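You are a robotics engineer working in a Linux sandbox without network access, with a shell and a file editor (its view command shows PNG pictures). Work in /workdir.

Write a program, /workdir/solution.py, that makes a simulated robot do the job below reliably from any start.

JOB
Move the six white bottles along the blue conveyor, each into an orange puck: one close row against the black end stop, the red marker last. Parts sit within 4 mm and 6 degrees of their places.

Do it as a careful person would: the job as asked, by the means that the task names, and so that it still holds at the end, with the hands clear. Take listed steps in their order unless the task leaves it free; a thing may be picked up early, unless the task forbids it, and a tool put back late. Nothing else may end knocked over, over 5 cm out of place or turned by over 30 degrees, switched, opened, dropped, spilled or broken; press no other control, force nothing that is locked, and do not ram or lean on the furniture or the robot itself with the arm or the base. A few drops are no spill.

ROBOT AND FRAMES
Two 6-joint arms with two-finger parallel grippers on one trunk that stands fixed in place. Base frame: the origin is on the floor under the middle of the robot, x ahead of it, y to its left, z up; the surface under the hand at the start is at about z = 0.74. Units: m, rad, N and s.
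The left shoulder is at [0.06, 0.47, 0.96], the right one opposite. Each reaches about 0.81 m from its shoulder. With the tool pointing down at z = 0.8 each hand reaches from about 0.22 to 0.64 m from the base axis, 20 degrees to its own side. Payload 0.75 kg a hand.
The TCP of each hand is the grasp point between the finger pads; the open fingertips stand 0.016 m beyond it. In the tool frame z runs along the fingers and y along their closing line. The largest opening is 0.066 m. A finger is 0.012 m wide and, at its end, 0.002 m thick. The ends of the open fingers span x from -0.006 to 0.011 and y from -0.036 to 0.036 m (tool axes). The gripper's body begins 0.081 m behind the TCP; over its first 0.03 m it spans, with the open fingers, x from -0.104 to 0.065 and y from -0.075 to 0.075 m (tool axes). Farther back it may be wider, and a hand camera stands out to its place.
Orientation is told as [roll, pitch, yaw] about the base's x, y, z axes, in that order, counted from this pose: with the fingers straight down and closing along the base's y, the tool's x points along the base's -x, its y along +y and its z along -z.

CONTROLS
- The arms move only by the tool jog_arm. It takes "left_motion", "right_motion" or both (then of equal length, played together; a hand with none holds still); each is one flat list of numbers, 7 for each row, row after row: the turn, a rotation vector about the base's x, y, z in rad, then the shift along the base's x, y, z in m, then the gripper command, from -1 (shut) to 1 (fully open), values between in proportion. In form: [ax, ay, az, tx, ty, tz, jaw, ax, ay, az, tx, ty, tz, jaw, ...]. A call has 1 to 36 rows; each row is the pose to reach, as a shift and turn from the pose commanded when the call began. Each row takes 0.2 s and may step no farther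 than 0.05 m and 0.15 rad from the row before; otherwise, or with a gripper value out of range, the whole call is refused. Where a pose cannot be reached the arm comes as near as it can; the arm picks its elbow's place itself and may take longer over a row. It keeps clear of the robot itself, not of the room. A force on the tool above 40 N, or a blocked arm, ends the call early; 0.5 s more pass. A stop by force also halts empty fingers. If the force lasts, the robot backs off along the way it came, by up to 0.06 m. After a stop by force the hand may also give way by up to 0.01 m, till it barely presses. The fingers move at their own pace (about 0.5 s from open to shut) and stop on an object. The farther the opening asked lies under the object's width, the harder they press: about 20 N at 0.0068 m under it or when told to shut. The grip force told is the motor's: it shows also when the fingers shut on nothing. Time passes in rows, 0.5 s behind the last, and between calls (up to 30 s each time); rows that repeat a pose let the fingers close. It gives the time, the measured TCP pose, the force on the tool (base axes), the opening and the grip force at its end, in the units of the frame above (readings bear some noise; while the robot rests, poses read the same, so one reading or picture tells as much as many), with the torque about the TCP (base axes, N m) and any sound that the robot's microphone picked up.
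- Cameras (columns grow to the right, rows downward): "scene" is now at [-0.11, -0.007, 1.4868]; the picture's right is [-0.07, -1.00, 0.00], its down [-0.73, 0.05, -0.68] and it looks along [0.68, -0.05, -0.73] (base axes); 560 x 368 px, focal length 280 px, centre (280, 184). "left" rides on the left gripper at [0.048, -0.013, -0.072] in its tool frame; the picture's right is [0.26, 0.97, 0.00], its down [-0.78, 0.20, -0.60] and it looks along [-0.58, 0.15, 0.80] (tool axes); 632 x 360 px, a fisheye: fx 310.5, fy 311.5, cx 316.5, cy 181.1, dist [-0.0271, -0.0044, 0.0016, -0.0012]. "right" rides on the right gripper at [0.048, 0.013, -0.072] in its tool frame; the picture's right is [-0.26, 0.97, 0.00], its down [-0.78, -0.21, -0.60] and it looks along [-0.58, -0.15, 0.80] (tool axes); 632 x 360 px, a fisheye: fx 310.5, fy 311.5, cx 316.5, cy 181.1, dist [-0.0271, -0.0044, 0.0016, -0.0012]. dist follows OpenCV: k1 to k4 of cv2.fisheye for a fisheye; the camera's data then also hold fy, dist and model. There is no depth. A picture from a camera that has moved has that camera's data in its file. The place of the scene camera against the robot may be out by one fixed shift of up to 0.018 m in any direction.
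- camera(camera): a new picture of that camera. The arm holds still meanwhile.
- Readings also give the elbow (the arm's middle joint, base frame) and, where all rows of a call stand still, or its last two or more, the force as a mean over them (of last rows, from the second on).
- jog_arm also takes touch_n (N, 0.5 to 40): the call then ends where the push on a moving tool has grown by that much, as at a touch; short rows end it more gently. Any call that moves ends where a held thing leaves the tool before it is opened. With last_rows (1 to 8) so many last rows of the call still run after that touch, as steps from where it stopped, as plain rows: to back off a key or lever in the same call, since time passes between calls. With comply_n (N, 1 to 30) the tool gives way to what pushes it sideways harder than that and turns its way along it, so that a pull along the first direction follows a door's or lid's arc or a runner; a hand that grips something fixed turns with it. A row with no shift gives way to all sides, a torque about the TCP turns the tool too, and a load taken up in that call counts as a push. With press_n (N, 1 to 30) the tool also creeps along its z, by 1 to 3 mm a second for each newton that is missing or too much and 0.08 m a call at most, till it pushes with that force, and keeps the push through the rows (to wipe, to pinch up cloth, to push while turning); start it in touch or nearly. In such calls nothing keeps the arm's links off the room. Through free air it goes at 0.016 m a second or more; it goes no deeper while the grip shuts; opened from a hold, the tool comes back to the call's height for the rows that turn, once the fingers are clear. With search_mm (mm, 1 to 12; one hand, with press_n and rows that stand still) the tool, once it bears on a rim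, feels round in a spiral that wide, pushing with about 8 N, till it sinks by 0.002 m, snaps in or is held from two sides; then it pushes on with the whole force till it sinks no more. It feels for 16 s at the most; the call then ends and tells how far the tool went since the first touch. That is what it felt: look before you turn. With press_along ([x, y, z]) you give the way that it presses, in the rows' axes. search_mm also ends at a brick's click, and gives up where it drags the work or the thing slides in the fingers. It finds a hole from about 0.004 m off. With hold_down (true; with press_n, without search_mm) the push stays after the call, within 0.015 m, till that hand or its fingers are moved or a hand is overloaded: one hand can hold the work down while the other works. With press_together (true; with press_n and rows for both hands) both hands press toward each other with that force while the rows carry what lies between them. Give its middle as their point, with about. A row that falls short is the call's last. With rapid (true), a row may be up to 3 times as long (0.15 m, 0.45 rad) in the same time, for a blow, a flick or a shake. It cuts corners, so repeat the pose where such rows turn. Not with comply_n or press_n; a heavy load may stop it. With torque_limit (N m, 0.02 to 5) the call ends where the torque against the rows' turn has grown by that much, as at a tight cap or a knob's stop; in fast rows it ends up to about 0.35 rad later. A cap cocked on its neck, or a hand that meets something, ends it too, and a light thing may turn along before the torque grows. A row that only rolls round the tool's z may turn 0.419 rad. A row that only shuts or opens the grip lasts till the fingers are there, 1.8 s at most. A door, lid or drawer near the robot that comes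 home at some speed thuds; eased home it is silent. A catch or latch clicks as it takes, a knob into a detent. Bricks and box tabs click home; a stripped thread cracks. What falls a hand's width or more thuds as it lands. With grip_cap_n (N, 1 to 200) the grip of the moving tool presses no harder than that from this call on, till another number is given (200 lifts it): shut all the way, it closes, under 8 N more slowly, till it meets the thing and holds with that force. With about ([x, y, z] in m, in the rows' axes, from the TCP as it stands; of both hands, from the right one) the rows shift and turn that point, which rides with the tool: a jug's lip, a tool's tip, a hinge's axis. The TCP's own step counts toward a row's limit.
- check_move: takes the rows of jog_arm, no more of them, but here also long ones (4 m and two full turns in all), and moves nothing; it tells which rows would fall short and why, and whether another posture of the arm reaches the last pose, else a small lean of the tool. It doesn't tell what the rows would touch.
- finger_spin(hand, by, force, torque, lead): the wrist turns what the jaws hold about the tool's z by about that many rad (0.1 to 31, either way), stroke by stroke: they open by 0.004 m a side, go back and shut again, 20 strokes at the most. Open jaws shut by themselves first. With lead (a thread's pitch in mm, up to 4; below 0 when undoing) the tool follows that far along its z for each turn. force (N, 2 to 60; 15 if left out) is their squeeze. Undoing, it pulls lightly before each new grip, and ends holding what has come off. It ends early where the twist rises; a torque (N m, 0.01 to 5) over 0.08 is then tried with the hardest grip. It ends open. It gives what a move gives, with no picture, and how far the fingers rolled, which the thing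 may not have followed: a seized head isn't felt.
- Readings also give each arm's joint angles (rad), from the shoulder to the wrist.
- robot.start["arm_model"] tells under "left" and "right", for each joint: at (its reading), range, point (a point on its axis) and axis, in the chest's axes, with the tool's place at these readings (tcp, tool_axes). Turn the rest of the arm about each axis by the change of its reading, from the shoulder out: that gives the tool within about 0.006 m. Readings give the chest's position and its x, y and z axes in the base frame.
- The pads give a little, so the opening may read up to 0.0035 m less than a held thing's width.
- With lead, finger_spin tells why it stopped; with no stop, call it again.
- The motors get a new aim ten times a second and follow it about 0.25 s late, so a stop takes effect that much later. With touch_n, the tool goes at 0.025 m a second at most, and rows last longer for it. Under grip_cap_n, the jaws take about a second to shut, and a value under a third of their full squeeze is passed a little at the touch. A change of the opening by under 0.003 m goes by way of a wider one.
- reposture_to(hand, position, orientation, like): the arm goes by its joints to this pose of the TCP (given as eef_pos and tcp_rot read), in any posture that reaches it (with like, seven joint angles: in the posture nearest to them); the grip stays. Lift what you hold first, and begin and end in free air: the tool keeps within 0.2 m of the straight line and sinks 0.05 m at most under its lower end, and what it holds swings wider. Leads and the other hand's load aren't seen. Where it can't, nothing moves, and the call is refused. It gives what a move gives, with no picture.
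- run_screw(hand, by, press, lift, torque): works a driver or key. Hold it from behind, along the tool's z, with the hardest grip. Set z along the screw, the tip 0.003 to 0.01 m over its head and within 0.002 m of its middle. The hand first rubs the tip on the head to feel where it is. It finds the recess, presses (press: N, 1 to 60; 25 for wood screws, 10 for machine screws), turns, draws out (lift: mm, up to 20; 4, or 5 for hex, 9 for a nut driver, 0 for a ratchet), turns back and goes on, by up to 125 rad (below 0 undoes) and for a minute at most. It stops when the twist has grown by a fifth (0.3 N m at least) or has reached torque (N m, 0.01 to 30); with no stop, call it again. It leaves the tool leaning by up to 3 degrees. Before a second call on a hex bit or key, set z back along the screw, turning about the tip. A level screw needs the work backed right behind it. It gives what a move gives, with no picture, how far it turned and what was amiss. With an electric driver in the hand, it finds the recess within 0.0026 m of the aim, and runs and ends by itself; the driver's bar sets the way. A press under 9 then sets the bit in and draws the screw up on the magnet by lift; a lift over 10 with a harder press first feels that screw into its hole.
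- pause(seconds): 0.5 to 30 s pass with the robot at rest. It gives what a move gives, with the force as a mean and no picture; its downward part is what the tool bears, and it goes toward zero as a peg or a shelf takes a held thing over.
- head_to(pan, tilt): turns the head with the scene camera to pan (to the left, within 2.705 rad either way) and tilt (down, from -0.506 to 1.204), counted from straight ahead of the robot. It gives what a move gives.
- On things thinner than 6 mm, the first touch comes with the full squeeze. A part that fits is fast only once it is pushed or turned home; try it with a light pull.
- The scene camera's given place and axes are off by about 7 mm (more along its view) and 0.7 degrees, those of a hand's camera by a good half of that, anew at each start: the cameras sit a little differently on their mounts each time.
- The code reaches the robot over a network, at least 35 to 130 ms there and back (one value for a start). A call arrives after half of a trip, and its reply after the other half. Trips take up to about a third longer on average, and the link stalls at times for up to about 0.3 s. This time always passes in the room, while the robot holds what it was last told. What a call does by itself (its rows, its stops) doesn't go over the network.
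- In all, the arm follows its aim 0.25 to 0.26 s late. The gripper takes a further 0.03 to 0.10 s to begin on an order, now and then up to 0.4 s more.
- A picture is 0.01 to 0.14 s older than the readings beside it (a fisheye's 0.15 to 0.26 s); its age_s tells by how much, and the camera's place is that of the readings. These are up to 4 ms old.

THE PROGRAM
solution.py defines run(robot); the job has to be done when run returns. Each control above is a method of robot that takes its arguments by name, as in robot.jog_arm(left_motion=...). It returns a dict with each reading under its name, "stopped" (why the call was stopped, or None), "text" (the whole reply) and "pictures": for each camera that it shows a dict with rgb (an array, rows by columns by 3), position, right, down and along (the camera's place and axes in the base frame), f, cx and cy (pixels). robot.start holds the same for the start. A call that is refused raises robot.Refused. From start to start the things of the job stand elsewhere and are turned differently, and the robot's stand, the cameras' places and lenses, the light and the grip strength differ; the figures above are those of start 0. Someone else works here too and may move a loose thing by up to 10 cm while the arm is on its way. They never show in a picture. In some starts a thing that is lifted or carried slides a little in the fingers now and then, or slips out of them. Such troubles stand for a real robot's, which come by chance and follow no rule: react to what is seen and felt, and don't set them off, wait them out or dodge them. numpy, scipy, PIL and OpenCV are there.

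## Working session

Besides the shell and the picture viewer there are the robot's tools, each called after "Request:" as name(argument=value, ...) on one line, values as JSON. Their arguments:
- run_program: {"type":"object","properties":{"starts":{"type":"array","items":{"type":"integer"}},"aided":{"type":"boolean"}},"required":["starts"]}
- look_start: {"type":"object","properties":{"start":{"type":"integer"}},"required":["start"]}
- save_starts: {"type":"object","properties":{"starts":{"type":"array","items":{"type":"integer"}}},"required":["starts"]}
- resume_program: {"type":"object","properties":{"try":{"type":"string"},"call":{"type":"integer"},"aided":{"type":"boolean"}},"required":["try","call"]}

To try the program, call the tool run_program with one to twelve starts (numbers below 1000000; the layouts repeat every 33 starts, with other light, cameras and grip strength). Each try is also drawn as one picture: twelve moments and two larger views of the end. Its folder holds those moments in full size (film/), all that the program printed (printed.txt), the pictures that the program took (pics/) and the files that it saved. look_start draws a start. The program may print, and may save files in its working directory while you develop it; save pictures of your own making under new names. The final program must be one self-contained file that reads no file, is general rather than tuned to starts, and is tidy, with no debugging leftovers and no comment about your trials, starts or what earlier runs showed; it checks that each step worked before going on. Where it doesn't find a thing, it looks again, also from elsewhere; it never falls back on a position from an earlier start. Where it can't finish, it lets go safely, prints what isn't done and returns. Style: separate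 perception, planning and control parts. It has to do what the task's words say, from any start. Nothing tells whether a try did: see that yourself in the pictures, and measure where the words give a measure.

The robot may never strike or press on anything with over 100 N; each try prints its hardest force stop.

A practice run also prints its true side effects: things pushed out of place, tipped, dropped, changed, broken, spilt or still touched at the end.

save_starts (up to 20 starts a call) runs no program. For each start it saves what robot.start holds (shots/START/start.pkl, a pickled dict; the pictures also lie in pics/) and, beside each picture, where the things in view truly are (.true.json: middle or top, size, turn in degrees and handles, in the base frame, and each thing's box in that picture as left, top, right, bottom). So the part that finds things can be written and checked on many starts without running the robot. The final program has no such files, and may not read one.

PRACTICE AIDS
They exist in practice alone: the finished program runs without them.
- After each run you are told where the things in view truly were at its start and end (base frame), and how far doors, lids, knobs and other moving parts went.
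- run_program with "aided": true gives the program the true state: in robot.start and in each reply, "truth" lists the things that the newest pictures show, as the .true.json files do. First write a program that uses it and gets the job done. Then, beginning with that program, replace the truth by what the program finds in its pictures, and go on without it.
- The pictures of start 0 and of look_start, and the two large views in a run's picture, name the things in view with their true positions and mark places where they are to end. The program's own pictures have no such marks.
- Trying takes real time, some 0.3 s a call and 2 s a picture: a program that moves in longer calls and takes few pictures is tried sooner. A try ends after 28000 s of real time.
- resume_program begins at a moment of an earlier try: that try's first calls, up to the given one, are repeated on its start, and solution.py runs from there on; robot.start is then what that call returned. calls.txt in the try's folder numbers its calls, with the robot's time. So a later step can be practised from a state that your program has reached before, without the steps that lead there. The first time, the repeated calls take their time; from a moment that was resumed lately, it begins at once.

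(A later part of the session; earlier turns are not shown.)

```bash
cd /workdir && sed -n 1,520p src/b_percep.py
```

```text
# ======================================================================================
# Perception: pictures, outlines, and one estimate of the things and of the arms' errors
# ======================================================================================


def ramp(value, low, high):
    return np.clip((value - low) / (high - low), 0.0, 1.0)


class Picture:
    """A camera picture with its lens and its colour-balanced channels."""

    def __init__(self, data):
        self.focal = np.array([data["f"], data.get("fy", data["f"])], float)
        self.centre = np.array([data["cx"], data["cy"]], float)
        self.dist = np.array(data["dist"]) if data.get("model") == "fisheye" else None
        u, _, vt = np.linalg.svd(np.array([data["right"], data["down"], data["along"]], float).T)
        self.given_pose = Pose(data["position"], u @ vt)

        rgb = np.asarray(data["rgb"], np.float32)
        self.size = np.array(rgb.shape[1::-1])
        sparse = rgb[::4, ::4].reshape(-1, 3)
        top, low = sparse.max(axis=1), sparse.min(axis=1)
        plain = (top > 0.55 * np.percentile(top, 80)) & (top - low < 0.42 * top)
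        red, green, blue = np.moveaxis(rgb / np.median(sparse[plain], axis=0), -1, 0)
        light = np.maximum(np.maximum(red, green), blue)
        warmth = (red - blue) / (red + blue + 0.25)
        yellowish = ramp((green - blue) / np.maximum(red - blue, 0.05), 0.14, 0.26)
        self.channels = {
            "warm": red - blue,
            "cold": np.maximum(blue - red, 0.0),
            "light": np.minimum(light, 0.9),
            "dark": -np.minimum(light, 0.7),
            "white": red,
            "orange": ramp(warmth, 0.15, 0.3) * yellowish,
            "red": ramp(warmth, 0.15, 0.3) * (1 - yellowish),
            "blue": ramp(-warmth, 0.12, 0.22) * ramp(blue - red, 0.2, 0.36),
            "black": 1 - ramp(light, 0.35, 0.6),
            "pale": ramp(np.minimum(red, green), 0.45, 0.75),
            "cream": ramp(warmth, 0.0, 0.05) * ramp(green, 0.45, 0.75),
        }

    def project(self, points):
        """Pixels of points given in the camera's frame."""
        radial = np.maximum(length(points[..., :2]), 1e-12)
        angle = np.arctan2(radial, points[..., 2])
        if self.dist is None:
            spread = np.tan(np.minimum(angle, 1.4))
        else:
            angle = np.minimum(angle, 1.6)
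            spread = angle * np.polyval([*self.dist[::-1], 1.0], angle ** 2)
        return points[..., :2] * (spread / radial)[..., None] * self.focal + self.centre

    def gradient(self, points):
        """How the pixels change with the points: n x 2 x 3."""
        pixels = self.project(points)
        return np.stack([(self.project(points + step) - pixels) / 1e-6 for step in 1e-6 * np.eye(3)], -1)

    def contains(self, pixels, margin=4):
        inside = np.all((pixels > margin) & (pixels < self.size - 1 - margin), axis=-1)
        if self.dist is not None:
            inside &= length(pixels - self.centre) < self.size[0] / 2 - margin
        return inside

    def sample(self, channel, pixels):
        return map_coordinates(self.channels[channel], [pixels[..., 1], pixels[..., 0]], order=1, mode="nearest")

    def find_edges(self, channel, pixels, normals, reach):
        """Offset along each normal of the steepest fall of the channel, and how steep it is."""
        offsets = np.arange(-np.ceil(reach.max()) - 4, np.ceil(reach.max()) + 4.25, 0.5)
        probes = pixels[:, None] + normals[:, None] * offsets[:, None]
        falls = [-2 * gaussian_filter1d(self.sample(name, probes), 2.0, axis=1, order=1)
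                 for name in (("white", "warm") if channel == "any" else (channel,))]
        fall = np.hypot(falls[0], 2 * falls[1]) if channel == "any" else falls[0]
        nearness = np.abs(offsets) / reach[:, None]
        peaks = (fall >= np.roll(fall, 1, axis=1)) & (fall >= np.roll(fall, -1, axis=1)) & (nearness <= 1) & self.contains(probes)
        best = np.argmax(fall * (1 - 0.5 * nearness ** 2) * peaks, axis=1).clip(1, len(offsets) - 2)
        rows = np.arange(len(pixels))
        before, peak, after = fall[rows, best - 1], fall[rows, best], fall[rows, best + 1]
        offset = offsets[best] + (0.25 * (before - after) / np.minimum(before - 2 * peak + after, -1e-9)).clip(-0.5, 0.5)
        return offset, peak * peaks[rows, best]


# ---- Outlines: points on an edge, with its tangent and the way out, in the thing's frame.

Outline = namedtuple("Outline", "name channel points tangents outward")
EDGE_CONTRAST = {"warm": 0.03, "cold": 0.04, "light": 0.04, "dark": 0.03, "white": 0.04, "any": 0.025}


def arc(name, channel, radius, z, angles, outward=None):
    radial = ring(1.0, 0.0, angles)
    outward = radial if outward is None else np.tile(outward, (len(angles), 1))
    return Outline(name, channel, ring(radius, z, angles), np.cross(UP, radial), outward)


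def line(name, channel, start, end, outward, count):
    start, end = np.array(start), np.array(end)
    points = start + np.linspace(0.08, 0.92, count)[:, None] * (end - start)
    return Outline(name, channel, points, np.tile(unit(end - start), (count, 1)), np.tile(outward, (count, 1)))


def facing(eye, radius):
    """The bearing of the eye from a cylinder's axis, and half the angle of the side that it sees."""
    return np.arctan2(eye[1], eye[0]), np.arccos(min(1.0, radius / max(length(eye[:2]), 1e-9)))


def flanks(name, channel, eye, radius, low, high, count):
    bearing, half = facing(eye, radius)
    return [line(name, channel, ring(radius, low, angle), ring(radius, high, angle), ring(1.0, 0.0, angle), count)
            for angle in (bearing - half, bearing + half) if half > 0.5]


def rim(name, channel, eye, radius, z, near, count, share=0.92):
    """The near or far part of a cylinder's rim, as part of its silhouette."""
    bearing, half = facing(eye, radius)
    angles = np.linspace(-share, share, count) * (half if near else np.pi - half) + bearing + (0 if near else np.pi)
    return [arc(name, channel, radius, z, angles)] if not near or half > 0.4 else []


def band_edge(name, eye, radius, z, outward):
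    """Where a light band round a bottle ends on the dark glass."""
    bearing, half = facing(eye, radius)
    return [arc(name, "light", radius, z, bearing + half * np.linspace(-0.8, 0.8, 12), outward)] if half > 0.5 else []


def disc_outlines(name, eye):
    return (rim(name + " top", "warm", eye, PUCK_RADIUS, PUCK_HEIGHT, False, 18)
            + rim(name + " foot", "warm", eye, PUCK_RADIUS, 0.0, True, 12)
            + flanks(name + " side", "warm", eye, PUCK_RADIUS, 0.0, PUCK_HEIGHT, 4))


def puck_outlines(eye):
    angles = np.linspace(0, 2 * np.pi, 20, endpoint=False)
    hole = arc("hole", "white", PUCK_HOLE, PUCK_HEIGHT, angles)
    return disc_outlines("puck", eye) + [hole._replace(outward=-hole.outward)]


def marker_outlines(eye):
    return (disc_outlines("base", eye) + rim("stem top", "warm", eye, STEM_RADIUS, MARKER_HEIGHT, False, 8)
            + flanks("stem side", "warm", eye, STEM_RADIUS, PUCK_HEIGHT + 0.015, MARKER_HEIGHT, 8))


def bottle_outlines(eye):
    from_above = eye[2] - BOTTLE_HEIGHT > 0.3 * sideways(eye)
    return (band_edge("label top", eye, BOTTLE_RADIUS, LABEL_HIGH, UP)
            + band_edge("label foot", eye, BOTTLE_RADIUS, LABEL_LOW, -UP)
            + band_edge("cap foot", eye, CAP_RADIUS, CAP_LOW, -UP)
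            + flanks("label side", "any", eye, BOTTLE_RADIUS, LABEL_LOW, LABEL_HIGH, 10)
            + flanks("cap side", "any", eye, CAP_RADIUS, CAP_LOW, BOTTLE_HEIGHT, 3)
            + (rim("cap top", "any", eye, CAP_RADIUS, BOTTLE_HEIGHT, False, 10) if from_above else []))


def belt_outlines(eye):
    """The borders of the blue: a rail's upper edge, the belt's own edge, and the stop."""
    found = []
    for side in (-1, 1):
        across = side * eye[0]
        rail = across > RAIL_INNER
        x, z = (RAIL_INNER, RAIL_TOP) if rail else (RAIL_INNER, RAIL_FOOT)
        name = "rail top" if rail else "rail foot"
        if not rail and x + (x - across) * z / (eye[2] - z) > BELT_HALF_WIDTH:
            x, z, name = BELT_HALF_WIDTH, 0.0, "belt edge"
        outward = np.array([side, 0, 0]) if not rail else np.array([side, 0, -1.0])
        for start in np.arange(0.0, BELT_LENGTH - 0.1, 0.2):
            found.append(line(name, "cold", (side * x, start, z), (side * x, start + 0.2, z), outward, 14))
    if eye[1] > 0.01:
        found.append(line("stop foot", "cold", (-0.018, 0, STOP_GAP), (0.018, 0, STOP_GAP), (0, -1.0, 1.0), 8))
    for y, outward, shown in ((0.0, 1.0, eye[1] < -0.003), (-STOP_THICKNESS, -1.0, eye[1] > -STOP_THICKNESS)):
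        if shown:
            found.append(line("stop top", "dark", (-0.033, y, STOP_HEIGHT), (0.033, y, STOP_HEIGHT), (0, outward, 1.0), 10))
    return found


def finger_outlines(opening):
    found = []
    for side in (-1, 1):
        for edge, outward, count in ((FINGER_BACK, (-1.0, 0, 0), 14), (FINGER_END, UP, 5), (FINGER_FRONT, (1.0, 0, 0), 14)):
            start, end = (edge + (0, opening / 2, 0)) * (1, side, 1)
            cut = (0.2, 0.8) if edge is FINGER_END else (0.0, 0.85)
            found.append(line("finger", "dark", *(start + share * (end - start) for share in cut), outward, count))
    return found


OUTLINES = {"puck": puck_outlines, "bottle": bottle_outlines, "marker": marker_outlines, "belt": belt_outlines}
# Blur and shading shift each kind of edge outward by about so many pixels.
EDGE_SHIFT = {"puck top": -0.1, "puck foot": -0.8, "puck side": -0.35, "hole": 0.1, "base top": -0.45, "base foot": -0.55,
              "base side": -0.25, "stem top": 0.0, "stem side": -0.25, "label top": 0.1, "label foot": 0.25,
              "label side": 0.5, "cap foot": -0.15, "cap side": -0.1, "cap top": -0.5, "rail top": 0.3, "rail foot": 0.0,
              "belt edge": 0.3, "stop foot": -0.2, "stop top": -0.2, "finger": 0.0}
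SOLIDS = {kind: [prism(r - 0.0003, low + 0.0005, high - 0.0005) for r, low, high in shape]
          for kind, shape in SHAPES.items()}
SOLIDS["belt"] = [Solid(box_corners(xs, ys, zs)) for xs, ys, zs in (
    ((-FRAME_HALF_WIDTH, FRAME_HALF_WIDTH), (-0.05, BELT_LENGTH), (TABLE_Z - BELT_Z, -0.001)),
    ((-RAIL_OUTER, -RAIL_INNER - 0.001), (0, BELT_LENGTH), (0.0, RAIL_TOP - 0.001)),
    ((RAIL_INNER + 0.001, RAIL_OUTER), (0, BELT_LENGTH), (RAIL_FOOT + 0.001, RAIL_TOP - 0.001)),
    ((-FRAME_HALF_WIDTH, FRAME_HALF_WIDTH), (0.001 - STOP_THICKNESS, -0.001), (STOP_GAP, STOP_HEIGHT - 0.001)))]
FINGER_SOLIDS = {side: [Solid(corners * (1, side, 1)) for corners in (FINGER_CORNERS, KNUCKLE_CORNERS)] for side in (-1, 1)}
ARM_SOLIDS = (prism(0.06, 0.0, 0.32), prism(0.05, -0.04, 0.34),
              Solid(np.vstack([BODY_CORNERS, box_corners((-0.04, 0.04), (-0.04, 0.04), (-0.24,))])))


# ---- Templates: where a standing thing shows which colour, +x pointing at the camera.

def fan(radius, z, first, last, count):
    return ring(radius, z, np.radians(np.linspace(first, last, count)))


TEMPLATES = {
    "puck": [("orange", 1, fan(0.0215, PUCK_HEIGHT, 0, 330, 12)),
             ("orange", -1, np.vstack([fan(0.031, PUCK_HEIGHT, 90, 270, 7), fan(0.031, 0.0, -60, 60, 5)]))],
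    "marker": [("red", 1, np.vstack([fan(0.02, PUCK_HEIGHT, -90, 90, 5), fan(0.025, 0.018, -50, 50, 3),
                                     [(0, 0, z) for z in (0.05, 0.07, 0.085, 0.094)]])),
               ("red", -1, np.vstack([fan(0.017, MARKER_HEIGHT, 90, 270, 5), fan(0.031, 0.003, -80, 80, 5)]))],
    "bottle": [("black", 1, fan(0.0165, 0.0725, -50, 50, 5)),
               ("pale", 1, np.vstack([fan(BOTTLE_RADIUS, z, -45, 45, 3) for z in (0.063, 0.047, 0.033)])),
               ("cream", 1, np.vstack([fan(CAP_RADIUS, 0.089, -45, 45, 3), fan(0.007, BOTTLE_HEIGHT, 0, 270, 4)])),
               ("black", -1, fan(0.0235, 0.070, -90, 90, 2))],
}
TEMPLATE_MIDDLE = {"puck": PUCK_HEIGHT, "marker": 0.05, "bottle": 0.07}
TEMPLATE_PASS = {"puck": 0.55, "marker": 0.55, "bottle": 0.5}
TEMPLATE_FAIL = {"puck": 0.6, "marker": 0.5, "bottle": 0.15}


def template_values(picture, eye, spots, channel, points):
    """A template's points round each spot, the channel's values there, and which lie in the picture."""
    toward = unit((eye.p - spots) * (1, 1, 0))
    places = spots[:, None] + points @ np.stack([toward, np.cross(UP, toward), np.broadcast_to(UP, spots.shape)], axis=1)
    pixels = picture.project(eye.inverse() @ places)
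    return places, picture.sample(channel, pixels), picture.contains(pixels, 1)


def absent(picture, eye, kind, spot, hidden):
    """Whether the picture has a clear view of the spot and lacks the colours of such a thing there."""
    spots, score = np.vstack([spot, spot + ring(0.004, 0.0, np.arange(6.0))]), 1.0
    for channel, sign, points in TEMPLATES[kind]:
        if sign > 0:
            places, value, shown = template_values(picture, eye, spots, channel, points)
            shown &= ~hidden(places.reshape(-1, 3)).reshape(shown.shape)
            if shown.mean() < 0.55:
                return False
            score = score * (value * shown).sum(axis=1) / np.maximum(shown.sum(axis=1), 1)
    return score.max() < TEMPLATE_FAIL[kind]


def detect(picture, eye, kind, spots, hidden):
    """Those of the spots where a thing of the kind stands, the surest first."""
    score = np.ones(len(spots))
    for channel, sign, points in TEMPLATES[kind]:
        places, value, shown = template_values(picture, eye, spots, channel, points)
        value = value if sign > 0 else 1 - value
        promising = np.flatnonzero((value * shown).mean(axis=1) > 0.3)
        shown[promising] &= ~hidden(places[promising].reshape(-1, 3)).reshape(-1, len(points))
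        score *= (value * shown).sum(axis=1) / np.maximum(shown.sum(axis=1), (0.7 if sign > 0 else 0.5) * len(points))
        spots, score = spots[score > TEMPLATE_PASS[kind]], score[score > TEMPLATE_PASS[kind]]
    found = []
    while len(spots):
        distance = length(spots - spots[np.argmax(score)])
        weight = np.maximum(score - 0.88 * score.max(), 0) * (distance < 0.012)
        found.append(weight @ spots / weight.sum())
        spots, score = spots[distance > 0.03], score[distance > 0.03]
    return found


def grid(xs, ys, z, step):
    return box_corners(np.arange(*xs, step), np.arange(*ys, step), (z,))


def detect_belt(picture, eye):
    """The belt's rough pose: its origin at the foot of the stop, its y against the flow."""
    step = 0.004
    xs, ys = np.arange(0.35, 0.85, step), np.arange(-0.85, 0.85, step)
    plane = np.stack([*np.meshgrid(xs, ys, indexing="ij"), np.full((len(xs), len(ys)), BELT_Z)], -1)
    pixels = picture.project(eye.inverse() @ plane)
    blue = (picture.sample("blue", pixels) > 0.5) & picture.contains(pixels, 1)
    count, labels, stats, _ = cv2.connectedComponentsWithStats(blue.astype(np.uint8), connectivity=4)
    strips = [k for k in range(1, count) if stats[k, cv2.CC_STAT_WIDTH] * step > 0.3
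              and 0.02 < stats[k, cv2.CC_STAT_AREA] / stats[k, cv2.CC_STAT_WIDTH] * step < 0.065]
    if not strips:
        return None
    strip = plane[labels == max(strips, key=lambda k: stats[k, cv2.CC_STAT_AREA])]
    end = np.percentile(strip[:, 1], 0.4)
    free = strip[(strip[:, 1] > end + 0.03) & (strip[:, 1] < end + 0.4)]
    slope, x = np.polyfit(free[:, 1] - end, free[:, 0], 1)
    return Pose((x - 0.003, end + 0.004, BELT_Z), about_z(-np.arctan(slope)))


# ---- The estimate

class Belief:
    """A Gaussian over named blocks of numbers."""

    def __init__(self):
        self.mean, self.cov, self.block = np.zeros(0), np.zeros((0, 0)), {}

    def restart(self, key, sigma):
        if key not in self.block:
            self.block[key] = np.arange(len(self.mean), len(self.mean) + len(sigma))
            self.mean, self.cov = np.pad(self.mean, (0, len(sigma))), np.pad(self.cov, (0, len(sigma)))
        at = self.block[key]
        self.mean[at] = self.cov[at] = self.cov[:, at] = 0.0
        self.loosen(key, np.maximum(sigma, 1e-6))

    def loosen(self, key, sigma):
        at = self.block[key]
        self.cov[at, at] += np.square(sigma)

    def loosen_along(self, key, change):
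        at = self.block[key]
        self.cov[np.ix_(at, at)] += np.outer(change, change)

    def solve(self, rows, misfit):
        """The mean and covariance once `rows @ change = misfit` is measured with unit noise."""
        cov = np.linalg.solve(np.eye(len(self.mean)) + self.cov @ (rows.T @ rows), self.cov)
        return self.mean + cov @ (rows.T @ misfit), (cov + cov.T) / 2

    def take(self, rows, misfit):
        self.mean, self.cov = self.solve(rows, misfit)

    def save(self):
        return self.mean.copy(), self.cov.copy()

    def restore(self, saved):
        self.mean, self.cov = saved[0].copy(), saved[1].copy()


class Thing:
    """One thing: `base` is its pose in the room, or in the tool of its holder, before correction."""

    def __init__(self, kind, name):
        self.kind, self.name = kind, name
        self.base = self.holder = None
        self.pivot = np.zeros(3)
        self.confirmed = self.missing = False
        self.support = 0


Sighting = namedtuple("Sighting", "kind foot pixel")
Pairing = namedtuple("Pairing", "surprise thing sighting rows misfit")
Edges = namedtuple("Edges", "owner name rows misfit sharp scale pixels normals")

# Per arm: joint zeros, shift of the shoulder, shift and turn of the camera on its mount.
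ARM_DOUBT = np.r_[0.015, 0.012, 0.012, 0.06, 0.025, 0.06, [0.006] * 3, [0.004] * 3, [0.005] * 3]
ARM_DRIFT = np.r_[[0.0004] * 3, [0.001] * 3, [0.0002] * 3, [0.0] * 6]
SCENE_DOUBT = np.r_[[0.013] * 3, [0.012] * 3]
SCENE_DRIFT = np.r_[[0.0002] * 3, [0.0004] * 3]
THING_DRIFT = np.r_[0.0001, 0.0001, [0.0] * 4]


def sliding(sigma):
    """The doubt about a thing that stands on a level surface."""
    return np.array([sigma, sigma, 0, 0, 0, 0])


def held_doubt(shift, pivot):
    """A held thing slides along the pads and pivots about the closing line, but hardly otherwise."""
    return np.array([shift, 0.0002, shift, 0.003, pivot, 0.003])


class World:
    """Keeps track of all things and learns, from the same pictures, where the hands truly are."""

    def __init__(self, start):
        self.belief = Belief()
        self.belief.restart("scene", SCENE_DOUBT)
        self.belief.restart("bias", np.ones(len(EDGE_SHIFT)))
        self.mounts, self.joints, self.opening = {}, {}, {}
        for hand in HANDS:
            self.belief.restart(hand, ARM_DOUBT)
            self.mounts[hand] = read_tool(start, hand).inverse() @ Picture(start["pictures"][hand]).given_pose
        self.belt = Thing("belt", "belt")
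        self.pucks = [Thing("puck", f"puck {k + 1}") for k in range(BOTTLES)]
        self.bottles = [Thing("bottle", f"bottle {k + 1}") for k in range(BOTTLES)]
        self.marker = Thing("marker", "marker")
        self.things = [self.marker] + self.pucks + self.bottles
        for thing in self.things + [self.belt]:
            self.belief.restart(thing.name, np.zeros(6))
        self.aligned = set()
        self.note(start)

    def note(self, reply):
        for hand in HANDS:
            self.joints[hand] = inverse(hand, read_tool(reply, hand))
            self.opening[hand] = reply[hand + "_opening"]

    # Poses under the present estimate, or under the trial values `state`.

    def values(self, key, state=None):
        return (self.belief.mean if state is None else state)[self.belief.block[key]]

    def tool(self, hand, state=None):
        return self.tool_at(hand, self.joints[hand], state)

    def tool_at(self, hand, joints, state=None):
        errors = self.values(hand, state)
        return forward(hand, joints + errors[:6]).shifted(errors[6:9])

    def joints_for(self, hand, tool, longest=1.0):
        """The joint readings at which the tool truly has this pose."""
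        errors = self.values(hand)
        return inverse(hand, tool.shifted(-errors[6:9]), longest) - errors[:6]

    def own_pose(self, thing, state=None):
        change = self.values(thing.name, state)
        return thing.base.turned(change[3:], thing.pivot).shifted(change[:3])

    def pose(self, thing, state=None):
        pose = self.own_pose(thing, state)
        return self.tool(thing.holder, state) @ pose if thing.holder else pose

    def eye(self, camera, picture, state=None):
        errors = self.values(camera, state)[-6:]
        mount = picture.given_pose if camera == "scene" else self.mounts[camera]
        mount = mount.turned(errors[3:], mount.p).shifted(errors[:3])
        return mount if camera == "scene" else self.tool(camera, state) @ mount

    def known(self):
        return [thing for thing in self.things if thing.base is not None]

    def loose(self):
        return [thing for thing in self.known() if not thing.holder]

    def standing(self):
        return [thing for thing in self.loose() if not thing.missing]

    def put(self, thing, pose, doubt):
        thing.base, thing.pivot, thing.holder, thing.missing = pose, pose.p, None, False
        self.belief.restart(thing.name, doubt)

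    def attach(self, thing, hand, grip, doubt):
        thing.base, thing.pivot, thing.holder, thing.missing = grip, PAD, hand, False
        self.belief.restart(thing.name, doubt)

    def doubt(self, thing, sigma):
        self.belief.loosen(thing.name, sigma)

    def load(self):
        return next((thing for thing in self.things if thing.holder), None)

    def bottle_in(self, puck):
        return next((bottle for bottle in self.standing() if bottle.kind == "bottle"
                     and length(self.pose(bottle).p - self.pose(puck).p - UP * PUCK_FLOOR) < 0.008), None)

    def place_on(self, anchor, point):
        """A function that gives a point of the anchor, as the estimate of that improves."""
        return lambda: self.pose(anchor) @ point

    def lane(self, point):
        """A point in the belt's frame: across, upstream of the stop, and up."""
        return self.pose(self.belt).inverse() @ point

    def nest(self, bottle, puck):
        """Take in that the bottle is in the puck, which has gone along with it."""
        self.doubt(puck, sliding(0.03))
        (inner, inner_rows), (outer, outer_rows) = self.foot_rows(bottle), self.foot_rows(puck)
        self.belief.take((inner_rows - outer_rows)[:2] / 0.0007, (outer - inner)[:2] / 0.0007)

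    def push_row(self, row, foot):
        """Take in that something has been slid to the foot, pushing the row ahead of it."""
        along = max(self.lane(foot)[1], (2 * len(row) + 1) * PUCK_RADIUS)
        for puck in reversed(row):
            along -= 2 * PUCK_RADIUS
            excess = self.lane(self.pose(puck).p)[1] - along
            if excess < 0.0012:
                return
            for thing in filter(None, (puck, self.bottle_in(puck))):
                self.belief.mean[self.belief.block[thing.name][:3]] -= excess * self.pose(self.belt).R[:, 1]
                self.doubt(thing, sliding(0.001 + 0.05 * excess))

    # Reading a picture.

    def prepare(self, camera, picture):
        self.belief.restart("bias", np.ones(len(EDGE_SHIFT)))
        self.belief.loosen(camera, SCENE_DRIFT if camera == "scene" else ARM_DRIFT)
        if camera != "scene":
            self.joints[camera] = inverse(camera, picture.given_pose @ self.mounts[camera].inverse())

    def observe_fingers(self, hand, picture):
        """Learn from the open fingers how the camera sits on the hand."""
        self.prepare(hand, picture)
        self.fit(hand, picture, [hand], (36, 24, 12, 6, 3, 3))

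    def observe(self, camera, picture):
        """Update the estimate; afterwards each thing tells whether it was confirmed or is missing."""
        self.prepare(camera, picture)
        if self.belt.base is None:
            pose = detect_belt(picture, self.eye(camera, picture))
            if pose is None:
                return
            self.put(self.belt, pose, np.array([0.015, 0.015, 0, 0, 0, 0.02]))
            self.fit(camera, picture, [self.belt], (8, 5, 3, 2))
        for thing in self.standing():
            self.doubt(thing, THING_DRIFT)
        if camera in HANDS and camera not in self.aligned:
            if not self.align(camera, picture):
                return
        else:
            self.match(camera, picture, self.sightings(camera, picture), self.loose())
            self.refine(camera, picture, [self.belt], self.known())
        eye = self.eye(camera, picture)
        for thing in reversed(self.standing()):
            if not thing.confirmed and not (thing.kind == "puck" and self.bottle_in(thing)):
                screens = self.screens(camera, [self.belt] + [other for other in self.known() if other is not thing])
                thing.missing = absent(picture, eye, thing.kind, self.pose(thing).p, partial(self.hidden, screens, eye))
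        self.adopt(camera, picture)

    def observe_load(self, thing, picture):
        """Measure how a thing sits in the fingers; if it has slid far, try out where it may have got to."""
        hand, grip = thing.holder, self.own_pose(thing)
        self.doubt(thing, held_doubt(0.0003, 0.004))
        self.belief.loosen_along(thing.name, np.r_[0.003 * grip.R[:, 2], 0, 0, 0])
        self.observe(hand, picture)
        if thing.confirmed:
            return
        earlier, belief, trials = dict(vars(thing)), self.belief.save(), []
        for slide in (0.0, 0.005, 0.01):
            for swing in np.radians([0, -10, 10, -20, 20, -32, 32]):
                guess = grip.shifted(-slide * grip.R[:, 2]).turned((0, swing, 0), PAD)
                self.attach(thing, hand, guess, held_doubt(0.003, 0.09))
```

```bash
cd /workdir && sed -n 520,760p src/b_percep.py
```

```text
                self.attach(thing, hand, guess, held_doubt(0.003, 0.09))
                self.refine(hand, picture, [], [thing])
                if thing.confirmed:
                    trials.append((thing.support, dict(vars(thing)), self.belief.save()))
                self.belief.restore(belief)
        _, state, belief = max(trials, key=lambda trial: trial[0], default=(0, earlier, belief))
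        vars(thing).update(state)
        self.belief.restore(belief)

    def refine(self, camera, picture, fixed, things):
        """Fit the outlines of the things, leaving out those that the picture does not confirm."""
        before = self.belief.save()
        while True:
            support = self.fit(camera, picture, fixed + things, (16, 8, 4, 2.5, 2.5))
            for thing in fixed + things:
                shown, thing.support = support.get(thing, (0, 0))
                thing.confirmed = thing.support >= max(14, 0.5 * shown)
                thing.missing &= not thing.confirmed
            if all(thing.confirmed or not thing.support for thing in things):
                return
            self.belief.restore(before)
            things = [thing for thing in things if thing.confirmed]
            if not fixed + things:
                return

    def twist_rows(self, pose_under, keys, state):
        """A pose, and how it moves with the state: 6 x n, as a twist about the origin."""
        pose, rows = pose_under(state), np.zeros((6, len(state)))
        for at in np.concatenate([self.belief.block[key] for key in keys if key]):
            trial = state.copy()
            trial[at] += 1e-6
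            moved = pose_under(trial)
            skew = moved.R @ pose.R.T
            spin = np.array([skew[2, 1], skew[0, 2], skew[1, 0]]) / 1e-6
            rows[:, at] = np.r_[(moved.p - pose.p) / 1e-6 - np.cross(spin, pose.p), spin]
        return pose, rows

    def eye_rows(self, camera, picture, state):
        return self.twist_rows(lambda trial: self.eye(camera, picture, trial), [camera], state)

    def owner_rows(self, owner, state):
        if owner in HANDS:
            return self.twist_rows(lambda trial: self.tool(owner, trial), [owner], state)
        return self.twist_rows(lambda trial: self.pose(owner, trial), [owner.name, owner.holder], state)

    def foot_rows(self, thing):
        pose, rows = self.owner_rows(thing, self.belief.mean)
        return pose.p, rows[:3] + np.cross(rows[3:].T, pose.p).T

    def screens(self, camera, things):
        """The solids that can stand in a camera's way, with their poses."""
        found = [(self.pose(thing), solid) for thing in things for solid in SOLIDS[thing.kind]]
        for hand in HANDS:
            upper, fore, _ = links(hand, self.joints[hand])
            tool = self.tool(hand)
            if hand != camera:
                found += zip((upper, fore, tool), ARM_SOLIDS)
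            for side, solids in FINGER_SOLIDS.items():
                found += [(tool @ Pose((0, side * self.opening[hand] / 2, 0)), solid) for solid in solids]
        return [(pose.inverse(), solid) for pose, solid in found]

    @staticmethod
    def hidden(screens, eye, points):
        blocked = np.zeros(len(points), bool)
        for to_own, solid in screens:
            blocked |= solid.blocks(to_own @ eye.p, to_own @ points)
        return blocked

    def sightings(self, camera, picture, slack=0.0):
        """Rough places of the standing things that the picture shows, if the belt is no more than the slack off."""
        eye, belt = self.eye(camera, picture), self.pose(self.belt)
        hidden = partial(self.hidden, self.screens(camera, [self.belt] + [thing for thing in self.things if thing.holder]), eye)
        table = belt @ grid((-0.46, slack - 0.045), (-0.16, BELT_LENGTH + 0.14), TABLE_Z - BELT_Z, 0.004)
        lane = belt @ grid((-0.021 - slack, 0.022 + slack), (0.0, BELT_LENGTH + 0.03), 0.0, 0.003)
        return [Sighting(kind, spot, picture.project(eye.inverse() @ (spot + UP * TEMPLATE_MIDDLE[kind])))
                for kind in TEMPLATES for spots in (table, lane) for spot in detect(picture, eye, kind, spots, hidden)]

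    def pairings(self, camera, picture, sightings, things):
        """Each thing with each sighting that may be it."""
        view, found = self.eye_rows(camera, picture, self.belief.mean), []
        for thing in things:
            near = [seen for seen in sightings
                    if seen.kind == thing.kind and np.all(np.abs(seen.foot - self.pose(thing).p) < (0.12, 0.12, 0.02))]
            if near:
                pixel, rows, noise = self.expected(thing, picture, view)
                spread = np.linalg.inv(rows @ self.belief.cov @ rows.T + noise ** 2 * np.eye(2))
                found += [Pairing((seen.pixel - pixel) @ spread @ (seen.pixel - pixel), thing, seen, rows / noise,
                                  (seen.pixel - pixel) / noise) for seen in near]
        return found

    def match(self, camera, picture, sightings, things, first=None):
        """Move the estimate to the sightings, the plainest first. Gives how well they agree."""
        score = 0.0
        while True:
            likely = [first] if first else [pair for pair in self.pairings(camera, picture, sightings, things) if pair.surprise < 12]
            if not likely:
                return score
            pair, first = min(likely, key=lambda pair: pair.surprise + 4 * (pair.thing.kind == "bottle")), None
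            self.belief.take(pair.rows, pair.misfit)
            things = [thing for thing in things if thing is not pair.thing]
            sightings = [seen for seen in sightings if seen is not pair.sighting]
            score += 1 - pair.surprise / 30

    def align(self, hand, picture):
        """Tie a hand's camera to what the scene camera has shown, trying each way to pair the things off."""
        sightings, before, trials = self.sightings(hand, picture, 0.08), self.belief.save(), []
        for first in self.pairings(hand, picture, sightings, self.loose()):
            if first.surprise < 25:
                trials.append((self.match(hand, picture, sightings, self.loose(), first), self.belief.save()))
                self.belief.restore(before)
        if trials:
            self.belief.restore(max(trials, key=lambda trial: trial[0])[1])
            self.refine(hand, picture, [self.belt], self.known())
            confirmed = sum(thing.confirmed for thing in self.known())
            if self.belt.confirmed and confirmed >= max(3, len(sightings) / 2):
                self.aligned.add(hand)
                return True
        self.belief.restore(before)
        return False

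    def adopt(self, camera, picture):
        """Take each sighting that no confirmed thing explains for a new or moved thing, if its outline fits."""
        for kind, spot, pixel in self.sightings(camera, picture):
            if kind == "bottle" and any(sideways(self.pose(puck).p - spot) < 0.015 for puck in self.pucks if puck in self.standing()):
                spot = spot + UP * PUCK_FLOOR
            thing = self.candidate(kind, spot)
            if thing is None:
                continue
            earlier, belief = dict(vars(thing)), self.belief.save()
            self.put(thing, Pose(spot), sliding(0.05))
            now, rows, noise = self.expected(thing, picture, self.eye_rows(camera, picture, self.belief.mean))
            self.belief.take(rows / noise, (pixel - now) / noise)
            self.refine(camera, picture, [], [thing])
            if not (thing.confirmed and self.has_room(thing, self.pose(thing).p, 0.005)):
                vars(thing).update(earlier)
                self.belief.restore(belief)

    def candidate(self, kind, spot):
        """The thing that an unexplained sighting would be: one close by, a missing one, a new one, or one out of sight."""
        def rank(thing):
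            if thing.base is None:
                return 2.0
            distance = length(self.pose(thing).p - spot)
            return distance + (0 if distance < 0.03 else 1 if thing.missing else 3 if distance < 0.12 else 9)

        best = min((thing for thing in self.things if thing.kind == kind and not thing.confirmed and not thing.holder),
                   key=rank, default=None)
        return best if best and rank(best) < 9 and self.has_room(best, spot, 0.012) else None

    def has_room(self, thing, foot, slack):
        """Whether a thing could stand at the foot, given the rails and the other things."""
        radius = SHAPES[thing.kind][0][0]
        across, _, height = self.lane(foot)
        if height > -0.02 and abs(across) > RAIL_INNER - radius + slack:
            return False
        for other in self.standing():
            offset = self.pose(other).p - foot
            nested = {thing.kind, other.kind} == {"puck", "bottle"} and sideways(offset) < 0.002 + slack
            if other is not thing and not nested and abs(offset[2]) < 0.02 and sideways(offset) < radius + SHAPES[other.kind][0][0] - slack:
                return False
        return True

    def expected(self, thing, picture, view):
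        """Where the picture should show a thing's middle, how that moves with the state, and its noise."""
        eye, eye_rows = view
        pose, rows = self.owner_rows(thing, self.belief.mean)
        point = pose @ (UP * TEMPLATE_MIDDLE[thing.kind])
        seen = eye.inverse() @ point
        slope = picture.gradient(seen[None])[0] @ eye.R.T
        rows = np.hstack([slope, np.cross(point, slope)]) @ (rows - eye_rows)
        return picture.project(seen), rows, 1.0 + 0.003 * picture.focal[0] / length(seen)

    def edges(self, camera, picture, owners, state, widest):
        """Look for the owners' outlines near where the state puts them."""
        eye, eye_rows = self.eye_rows(camera, picture, state)
        to_camera = eye.inverse()
        parts = []
        for owner in owners:
            pose, rows = self.owner_rows(owner, state)
            outlines = (finger_outlines(self.opening[owner]) if owner in HANDS
                        else OUTLINES[owner.kind](pose.inverse() @ eye.p))
            parts += [(owner, outline, pose, rows - eye_rows, pose @ outline.points) for outline in outlines]
        everything = np.vstack([part[4] for part in parts])
        shown = picture.contains(picture.project(to_camera @ everything), 6)
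        if owners != [camera]:
            present = [self.belt] + [thing for thing in self.known() if not thing.missing]
            kept, self.belief.mean = self.belief.mean, state
            shown[shown] = ~self.hidden(self.screens(camera, present), eye, everything[shown])
            self.belief.mean = kept
        found = []
        for (owner, outline, pose, twist, points), use in zip(parts, np.split(shown, np.cumsum([len(p[4]) for p in parts]))):
            if not use.any():
                continue
            points, seen = points[use], to_camera @ points[use]
            pixels, slope = picture.project(seen), picture.gradient(seen) @ eye.R.T
            tangents = unit(np.einsum("nij,nj->ni", slope, outline.tangents[use] @ pose.R.T))
            normals = tangents[:, ::-1] * (1, -1)
            normals *= np.sign(np.einsum("ni,nij,nj->n", normals, slope, outline.outward[use] @ pose.R.T))[:, None]
            pull = np.einsum("ni,nij->nj", normals, slope)
            rows = np.hstack([pull, np.cross(points, pull)]) @ twist
            bias = self.belief.block["bias"][list(EDGE_SHIFT).index(outline.name)]
            rows[:, bias] = np.hypot(0.3, 0.0002 * length(pull))
            pixels = pixels + normals * (EDGE_SHIFT[outline.name] + rows[:, bias] * state[bias])[:, None]
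            spread = np.sqrt(np.maximum(np.sum(rows @ self.belief.cov * rows, axis=1), 0))
            misfit, contrast = picture.find_edges(outline.channel, pixels, normals, np.minimum(3 * spread + 2.5, widest))
            found.append(Edges(owner, outline.name, rows, misfit, contrast > EDGE_CONTRAST[outline.channel],
                               length(pull), pixels, normals))
        return found

    def fit(self, camera, picture, owners, reaches):
        """Fit the outlines to the picture, coarse to fine. Gives each owner's shown and agreeing points."""
        state, cov, found = self.belief.mean.copy(), self.belief.cov, []
        for reach in reaches:
            found = self.edges(camera, picture, owners, state, reach)
            if not found:
                return {}
            rows = np.vstack([part.rows for part in found])
            misfit = np.concatenate([part.misfit for part in found])
            sharp = np.concatenate([part.sharp for part in found])
            noise = np.concatenate([np.hypot(0.4, 0.00025 * part.scale) for part in found])
            crowd = np.concatenate([np.full(len(part.sharp), max(1.0, part.sharp.sum() / 4)) for part in found])
            target, left = misfit + rows @ (state - self.belief.mean), np.zeros(len(misfit))
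            for _ in range(4):
                weight = sharp / (noise * np.sqrt(crowd) * (1 + (left / np.maximum(2 * noise, reach / 3)) ** 2))
                state, cov = self.belief.solve(rows * weight[:, None], target * weight)
                left = target - rows @ (state - self.belief.mean)
        self.belief.mean, self.belief.cov = state, cov
        agreeing = sharp & (np.abs(left) < 1.0 + 2 * noise)
        support = {}
        for part, good in zip(found, np.split(agreeing, np.cumsum([len(part.sharp) for part in found]))):
            shown, count = support.get(part.owner, (0, 0))
            support[part.owner] = shown + len(good), count + good.sum()
        return support
```

```bash
cd /workdir && cat src/c_plan.py
```

```text
# ======================================================================================
# Planning: clearances, grips, relay spots and paths
# ======================================================================================

GRIP_HEIGHT = {"puck": 0.021, "bottle": 0.0865, "marker": 0.082}
GRIP_WIDTH = {"puck": 2 * PUCK_RADIUS, "bottle": 2 * CAP_RADIUS, "marker": 2 * STEM_RADIUS}
APPROACH_OPENING = {"puck": 0.062, "bottle": 0.042, "marker": 0.04}
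RELEASE_OPENING = {"puck": 0.057, "bottle": 0.035, "marker": 0.032}
HEIGHT = {kind: shape[-1][2] for kind, shape in SHAPES.items()}
STAND_OFF = 0.032
RELAY_COST = 1.0
LATER_SITE_COST = 0.4
LONGEST_SPAN = 0.601
JOINT_LOW = np.array([-2.0, -1.2, 0.55, -2.5, 0.25, -2.6])
JOINT_HIGH = np.array([2.0, 1.19, 2.7, 2.5, 2.1, 2.6])

Grip = namedtuple("Grip", "cost heading tilt")
Carry = namedtuple("Carry", "cost hand source target site")
# A site: functions for where a thing is lowered and where it is then slid to, the height of the rim
# that it has to pass, the puck that takes it, and the row that it pushes ahead.
Site = namedtuple("Site", "foot end rim puck pushed")


def table_site(spot):
    return Site(lambda: spot, lambda: spot, 0.0, None, [])


def row_sites(world, row, shortfalls):
    """Sites for the next piece of the row: so far short of its slot, which gives the hand more room."""
    own = slot(len(row))
    free = world.lane(world.pose(row[-1]).p)[1] + 2 * PUCK_RADIUS + 0.005 if row else own + 0.009
    return [Site(world.place_on(world.belt, (0.0, max(free, own + short + 0.003), 0.0)),
                 world.place_on(world.belt, (0.0, own + short, 0.0)), RAIL_TOP, None, row) for short in shortfalls]


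def puck_site(world, row, puck):
    """A bottle goes into the puck and draws it up to the row."""
    index = row.index(puck)
    return Site(world.place_on(puck, UP * PUCK_FLOOR), world.place_on(world.belt, (0.0, slot(index) + 0.0003, PUCK_FLOOR)),
                PUCK_HEIGHT - PUCK_FLOOR, puck, row[:index])


def between(start, end, count):
    return np.array(start) + np.linspace(0, 1, count)[:, None] * (np.array(end) - start)


FINGER_POINTS = np.vstack([between(tip, root, 15) for tip, root in (
    ((-0.0025, 0.0, 0.016), (-0.022, 0.005, -0.04)), ((-0.0025, 0.002, 0.016), (-0.02, 0.024, -0.04)),
    ((0.008, 0.0, 0.016), (0.02, 0.005, -0.04)), ((0.008, 0.002, 0.016), (0.02, 0.024, -0.04)))] + [KNUCKLE_CORNERS])
BODY_POINTS = np.vstack([box_corners((-0.025, 0.025), np.linspace(-0.075, 0.075, 11), (-0.081, -0.111)),
                         box_corners((-0.104, -0.08, -0.05), (-0.025, 0.0, 0.025), (-0.081, -0.125)),
                         box_corners((-0.035, 0.035), (-0.035, 0.0, 0.035), (-0.11, -0.14, -0.2))])
CAMERA_POINTS = np.vstack([box_corners((0.039,), (-0.011, 0.011), (-0.066,)), box_corners((0.056,), (-0.011, 0.011), (-0.073,)),
                           box_corners((0.065,), (-0.011, 0.011), (-0.086,)), box_corners((0.045,), (-0.011, 0.011), (-0.095,))])


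def hand_points(hand, opening):
    finger = FINGER_POINTS + (0, opening / 2, 0)
    camera = CAMERA_POINTS + (0, 0.013 if hand == "right" else -0.013, 0)
    return np.vstack([finger, finger * (1, -1, 1), BODY_POINTS, camera])


def load_points(kind):
    angles = np.linspace(0, 2 * np.pi, 12, endpoint=False)
    return np.vstack([ring(radius, z, angles) for radius, low, high in SHAPES[kind] for z in (low, high)])


def outside(excess):
    """The signed distance from a box or cylinder, given by how much each of its bounds is passed."""
    return length(np.maximum(excess, 0)) + np.minimum(excess.max(axis=-1), 0)


class Obstacles:
    """The table, the conveyor, the card behind it and the things, apart from some."""

    def __init__(self, world, *apart_from):
        self.to_belt = world.pose(world.belt).inverse()
        cylinders = []
        for thing in world.known():
            if thing not in apart_from and not thing.holder:
                pose = world.pose(thing)
                cylinders += [(*pose.p[:2], radius, pose.p[2] + high) for radius, _, high in SHAPES[thing.kind]]
                if thing.kind == "bottle":
                    cylinders.append((*pose.p[:2], BOTTLE_RADIUS, pose.p[2] + CAP_LOW - 0.003))
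        self.cylinders = np.array(cylinders).reshape(-1, 4)

    def distance(self, points):
        x, y, z = (self.to_belt @ points).T
        along = np.abs(y - BELT_LENGTH / 2 + 0.025) - BELT_LENGTH / 2 - 0.025
        gaps = [points[:, 2] - TABLE_Z,
                outside(np.stack([np.abs(x) - FRAME_HALF_WIDTH, along, z], -1)),
                outside(np.stack([np.abs(np.abs(x) - RAIL_OUTER) - (RAIL_OUTER - RAIL_INNER), along, z - RAIL_TOP], -1)),
                outside(np.stack([np.abs(x) - FRAME_HALF_WIDTH, np.abs(y + STOP_THICKNESS / 2) - STOP_THICKNESS / 2,
                                  z - STOP_HEIGHT], -1)),
                0.9 * (0.055 + 0.5 * (points[:, 2] - TABLE_Z) - x)]
        if len(self.cylinders):
            radial = length(points[:, None, :2] - self.cylinders[:, :2]) - self.cylinders[:, 2]
            gaps.append(outside(np.stack([radial, points[:, 2:] - self.cylinders[:, 3]], -1)).min(axis=1))
        return np.min(gaps, axis=0)

    def clearance(self, points):
        return self.distance(points).min()


def reachable(joints):
    return bool(np.all(joints > JOINT_LOW) and np.all(joints < JOINT_HIGH))


def bearing(hand, point):
    return np.arctan2(*(point - SHOULDER[hand])[1::-1])


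def least_tilt(hand, point):
    """About how far the fingers must swing outward to reach a point."""
    return np.arcsin(np.clip((length((point - SHOULDER[hand])[..., :2]) - 0.575) / 0.21, 0, 1))


def tilt_cost(tilt):
    return 1.5 * tilt ** 2 + 25 * np.maximum(tilt - 0.52, 0) ** 2


def gripping(kind, foot, grip):
    """The tool's pose with its pads on a thing that stands at the foot."""
    axes = tool_axes(grip.heading, grip.tilt)
    return Pose(foot + UP * GRIP_HEIGHT[kind] - axes @ PAD, axes)


def backed_off(tool, distance):
    return tool.shifted(-distance * tool.R[:, 2])


def stand_off(tool):
    """The pose from which the open fingers go in straight, their tips well over the thing's top."""
    return backed_off(tool, STAND_OFF / -tool.R[2, 2])


def best_grip(world, hand, kind, stations, tilt, opening, rise):
    """The heading that leaves the hand the most room at each station, a foot with its obstacles."""
    points, grips = hand_points(hand, opening), []
    wanted = np.tile(np.where(points[:, 2] > 0.0, 0.006, np.where(points[:, 2] > -0.02, 0.009, 0.016)), 3)
    for swing in np.radians(np.arange(-90, 91, 10)):
        grip, costs = Grip(0.0, bearing(hand, stations[0][0]) + swing, tilt), []
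        for foot, obstacles in stations:
            tool = gripping(kind, foot, grip)
            if not all(reachable(world.joints_for(hand, pose)) for pose in (tool, tool.shifted(UP * rise), stand_off(tool))):
                break
            gaps = obstacles.distance(np.vstack([pose @ points for pose in (tool, backed_off(tool, 0.015), stand_off(tool))]))
            if gaps.min() < 0.0005:
                break
            joints = world.joints_for(hand, tool)
            costs.append(3 * max(0.0, (1 - gaps / wanted).max()) ** 2 + 0.12 * swing ** 2
                         + 4 * max(0.0, 0.8 - joints[2]) ** 2 + 3 * max(0.0, 0.5 - joints[4]) ** 2)
        else:
            grips.append(grip._replace(cost=max(costs)))
    return min(grips, default=None)


def plan_carry(world, thing, start, site, hand):
    """The best grips at both ends for one hand to carry a thing upright from start to the site, or None."""
    obstacles, carries, kind = Obstacles(world, thing), [], thing.kind
    foot, end = site.foot(), site.end()
    stations = [(foot, obstacles)]
    if site.rim:
        ahead = [puck for puck in site.pushed if length(world.pose(puck).p - end) < 2 * PUCK_RADIUS - 0.006]
        stations.append((end, Obstacles(world, thing, *ahead)))
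    top = max(start[2], foot[2]) + PUCK_HEIGHT + 0.012
    least = max(least_tilt(hand, start), least_tilt(hand, foot))
    for tilt in np.radians(np.arange(0, 58, 5)):
        if carries and tilt_cost(tilt) + 0.3 > min(carry.cost for carry in carries):
            break
        if tilt < least - 0.15:
            continue
        target = best_grip(world, hand, kind, stations, tilt, RELEASE_OPENING[kind], top - foot[2])
        source = target and best_grip(world, hand, kind, [(start, obstacles)], tilt, APPROACH_OPENING[kind], top - start[2])
        if source:
            carries.append(Carry(source.cost + target.cost + tilt_cost(tilt), hand, source, target, site))
    return cheapest(carries)


def plan_shift(world, thing, site):
    """The best grip to slide a thing a little way to the site's end without lifting it, or None."""
    stations, carries = [(foot, Obstacles(world, thing)) for foot in (world.pose(thing).p, site.end())], []
    for hand in HANDS:
        for tilt in np.radians(np.arange(0, 58, 5)):
            grip = best_grip(world, hand, thing.kind, stations, tilt, APPROACH_OPENING[thing.kind], 0.01)
            carries.append(grip and Carry(grip.cost + tilt_cost(tilt), hand, grip, grip, site))
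    return cheapest(carries)


def cheapest(carries):
    return min(filter(None, carries), key=lambda carry: carry.cost, default=None)


def nearer_hand(point):
    return min(HANDS, key=lambda hand: length(point - SHOULDER[hand]))


def table_spots(world, thing, foot, giver, taker):
    """Free spots on the table on the way to the foot that suit both hands, the handiest first."""
    start, belt = world.pose(thing).p, world.pose(world.belt).p
    spots = grid((0.28, belt[0] - 0.085), (-0.4, 0.41), TABLE_Z, 0.015)
    others = np.array([world.pose(other).p for other in world.known() if other is not thing])
    others = others[others[:, 2] < BELT_Z - 0.02]
    room = length(spots[:, None] - others).min(axis=1) if len(others) else np.ones(len(spots))
    cost = 1.5 * (length(spots - start) + length(spots - foot)) + 12 * np.maximum(0.12 - room, 0)
    for hand, end in ((giver, start), (taker, foot)):
        here, there = least_tilt(hand, spots), least_tilt(hand, end)
        cost += tilt_cost(np.maximum(here, there)) + 0.5 * np.maximum(there - here - 0.3, 0)
    usable = (room > 0.07) & (length(spots - start) > 0.05)
    spots, cost, chosen = spots[usable], cost[usable], []
    for spot in spots[np.argsort(cost)]:
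        if len(chosen) < 10 and all(length(spot - other) > 0.05 for other in chosen):
            chosen.append(spot)
    return chosen


def plan_route(world, thing, sites):
    """The first carry of the best way to one of the sites: direct, or by way of the table and the other hand."""
    def arrival(start, hands):
        best = None
        for rank, site in enumerate(sites):
            if best is None or best.cost > LATER_SITE_COST * rank + 0.5:
                carry = cheapest(plan_carry(world, thing, start, site, hand) for hand in hands)
                best = cheapest([best, carry and carry._replace(cost=carry.cost + LATER_SITE_COST * rank)])
        return best

    start = world.pose(thing).p
    direct = arrival(start, HANDS)
    if direct and direct.cost < 1.5 * RELAY_COST:
        return direct
    routes, giver, taker = [], nearer_hand(start), nearer_hand(sites[0].foot())
    for count, spot in enumerate(table_spots(world, thing, sites[0].foot(), giver, taker)):
        if count >= 2 and (routes or direct):
            break
        second = arrival(spot, HANDS)
        first = second and cheapest(plan_carry(world, thing, start, table_site(spot), hand) for hand in HANDS)
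        if first:
            routes.append(first._replace(cost=first.cost + second.cost + RELAY_COST))
    return cheapest(routes + [direct])


def plan_put_away(world, thing, hand):
    """A free spot on the table for the thing in the hand, with the grip to set it there, or None."""
    own, here = world.own_pose(thing), world.pose(thing).p
    tilt = np.arctan2(-own.R[0, 2], -own.R[2, 2])
    for spot in table_spots(world, thing, here * (0.8, 1, 1), hand, hand):
        grip = best_grip(world, hand, thing.kind, [(spot, Obstacles(world, thing))], tilt, RELEASE_OPENING[thing.kind], 0.03)
        if grip:
            return table_site(spot), grip
    return None


def plan_view(world, hand, spot, swing, distance):
    """A reachable pose, clear of everything, from which the hand's camera sees the spot, or None."""
    obstacles, points = Obstacles(world), hand_points(hand, MAX_OPENING)
    floor = TABLE_Z if hand in world.aligned else BELT_Z + BOTTLE_HEIGHT
    options = [(tilt, share * swing) for tilt in np.radians(np.arange(0, 51, 10)) for share in (1, 0.75, 0.5, 0.25, 0)]
    for tilt, turned in sorted(options, key=lambda option: option[0] + 0.6 * abs(option[1] - swing)):
        axes = tool_axes(bearing(hand, spot) + turned, tilt)
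        eye = Pose(R=axes) @ world.mounts[hand]
        tool = Pose(spot - distance * unit(eye.R[:, 2] + 0.3 * axes[:, 2]) - eye.p, axes)
        while min(obstacles.clearance(tool @ points), (tool @ points)[:, 2].min() - floor) < 0.05 and tool.p[2] < 1.1:
            tool = tool.shifted(UP * 0.005)
        if reachable(world.joints_for(hand, tool)):
            return tool
    return None


def rest_pose(hand):
    side = np.sign(SHOULDER[hand][1])
    return Pose((0.38, 0.4 * side, 0.99), tool_axes(-0.3 * side, 0.0))


def park_pose(hand):
    return Pose((0.3, 0.55 * np.sign(SHOULDER[hand][1]), 1.1), TOOL_DOWN)


def straight(start, end, step):
    """Poses along the straight way, without the first."""
    count = int(np.ceil(max(length(end.p - start.p) / step, length(start.turn_to(end)) / (4 * step), 1)))
    return [start.toward(end, (k + 1) / count) for k in range(count)]


def transit(world, hand, goal, load=None):
    """Poses from the tool's own to the goal, just high enough over all that lies on the way."""
    start, obstacles = world.tool(hand), Obstacles(world)
    points, margin, step = hand_points(hand, world.opening[hand]), 0.035, 0.03
    if load:
        points = np.vstack([points, world.own_pose(load) @ load_points(load.kind)])
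        margin, step = 0.012, 0.016
    first, last = world.joints[hand], world.joints_for(hand, goal, LONGEST_SPAN)
    count = int(max(length(goal.p - start.p) / 0.008, np.abs(last - first).max() / 0.04)) + 2
    poses = [world.tool_at(hand, joints) for joints in between(first, last, count)]
    if length((goal.p - start.p)[:2]) < 0.012 and length(start.turn_to(goal)) < 0.1:
        return straight(start, goal, step)
    lowest = []
    for pose in poses:
        height = min(start.p[2], goal.p[2])
        while (gap := obstacles.clearance(pose @ points + UP * (height - pose.p[2]))) < margin and height < 1.1:
            height += max(margin - gap, 0.002)
        lowest.append(height)
    lowest[0], lowest[-1] = max(lowest[0], start.p[2]), max(lowest[-1], goal.p[2])
    along = np.r_[0, np.cumsum([length((b.p - a.p)[:2]) for a, b in zip(poses, poses[1:])])]
    apart = np.maximum(np.abs(along[:, None] - along) - 0.02, 0)
    heights = (np.array(lowest) - (1.2 if load else 0.3) * apart).max(axis=1)
    corners = [start] + [pose.shifted(UP * (height - pose.p[2])) for pose, height in zip(poses, heights)] + [goal]
    return resampled(corners, step)


def resampled(corners, step):
    """Poses at an even pace along the corners, without the first."""
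    marks = np.r_[0, np.cumsum([max(length(b.p - a.p), length(a.turn_to(b)) / 4, 1e-9) for a, b in zip(corners, corners[1:])])]
    places = np.interp(np.linspace(0, marks[-1], int(marks[-1] / step) + 2)[1:], marks, np.arange(len(marks)))
    return [corners[int(at)].toward(corners[min(int(at) + 1, len(corners) - 1)], at % 1) for at in places]
```

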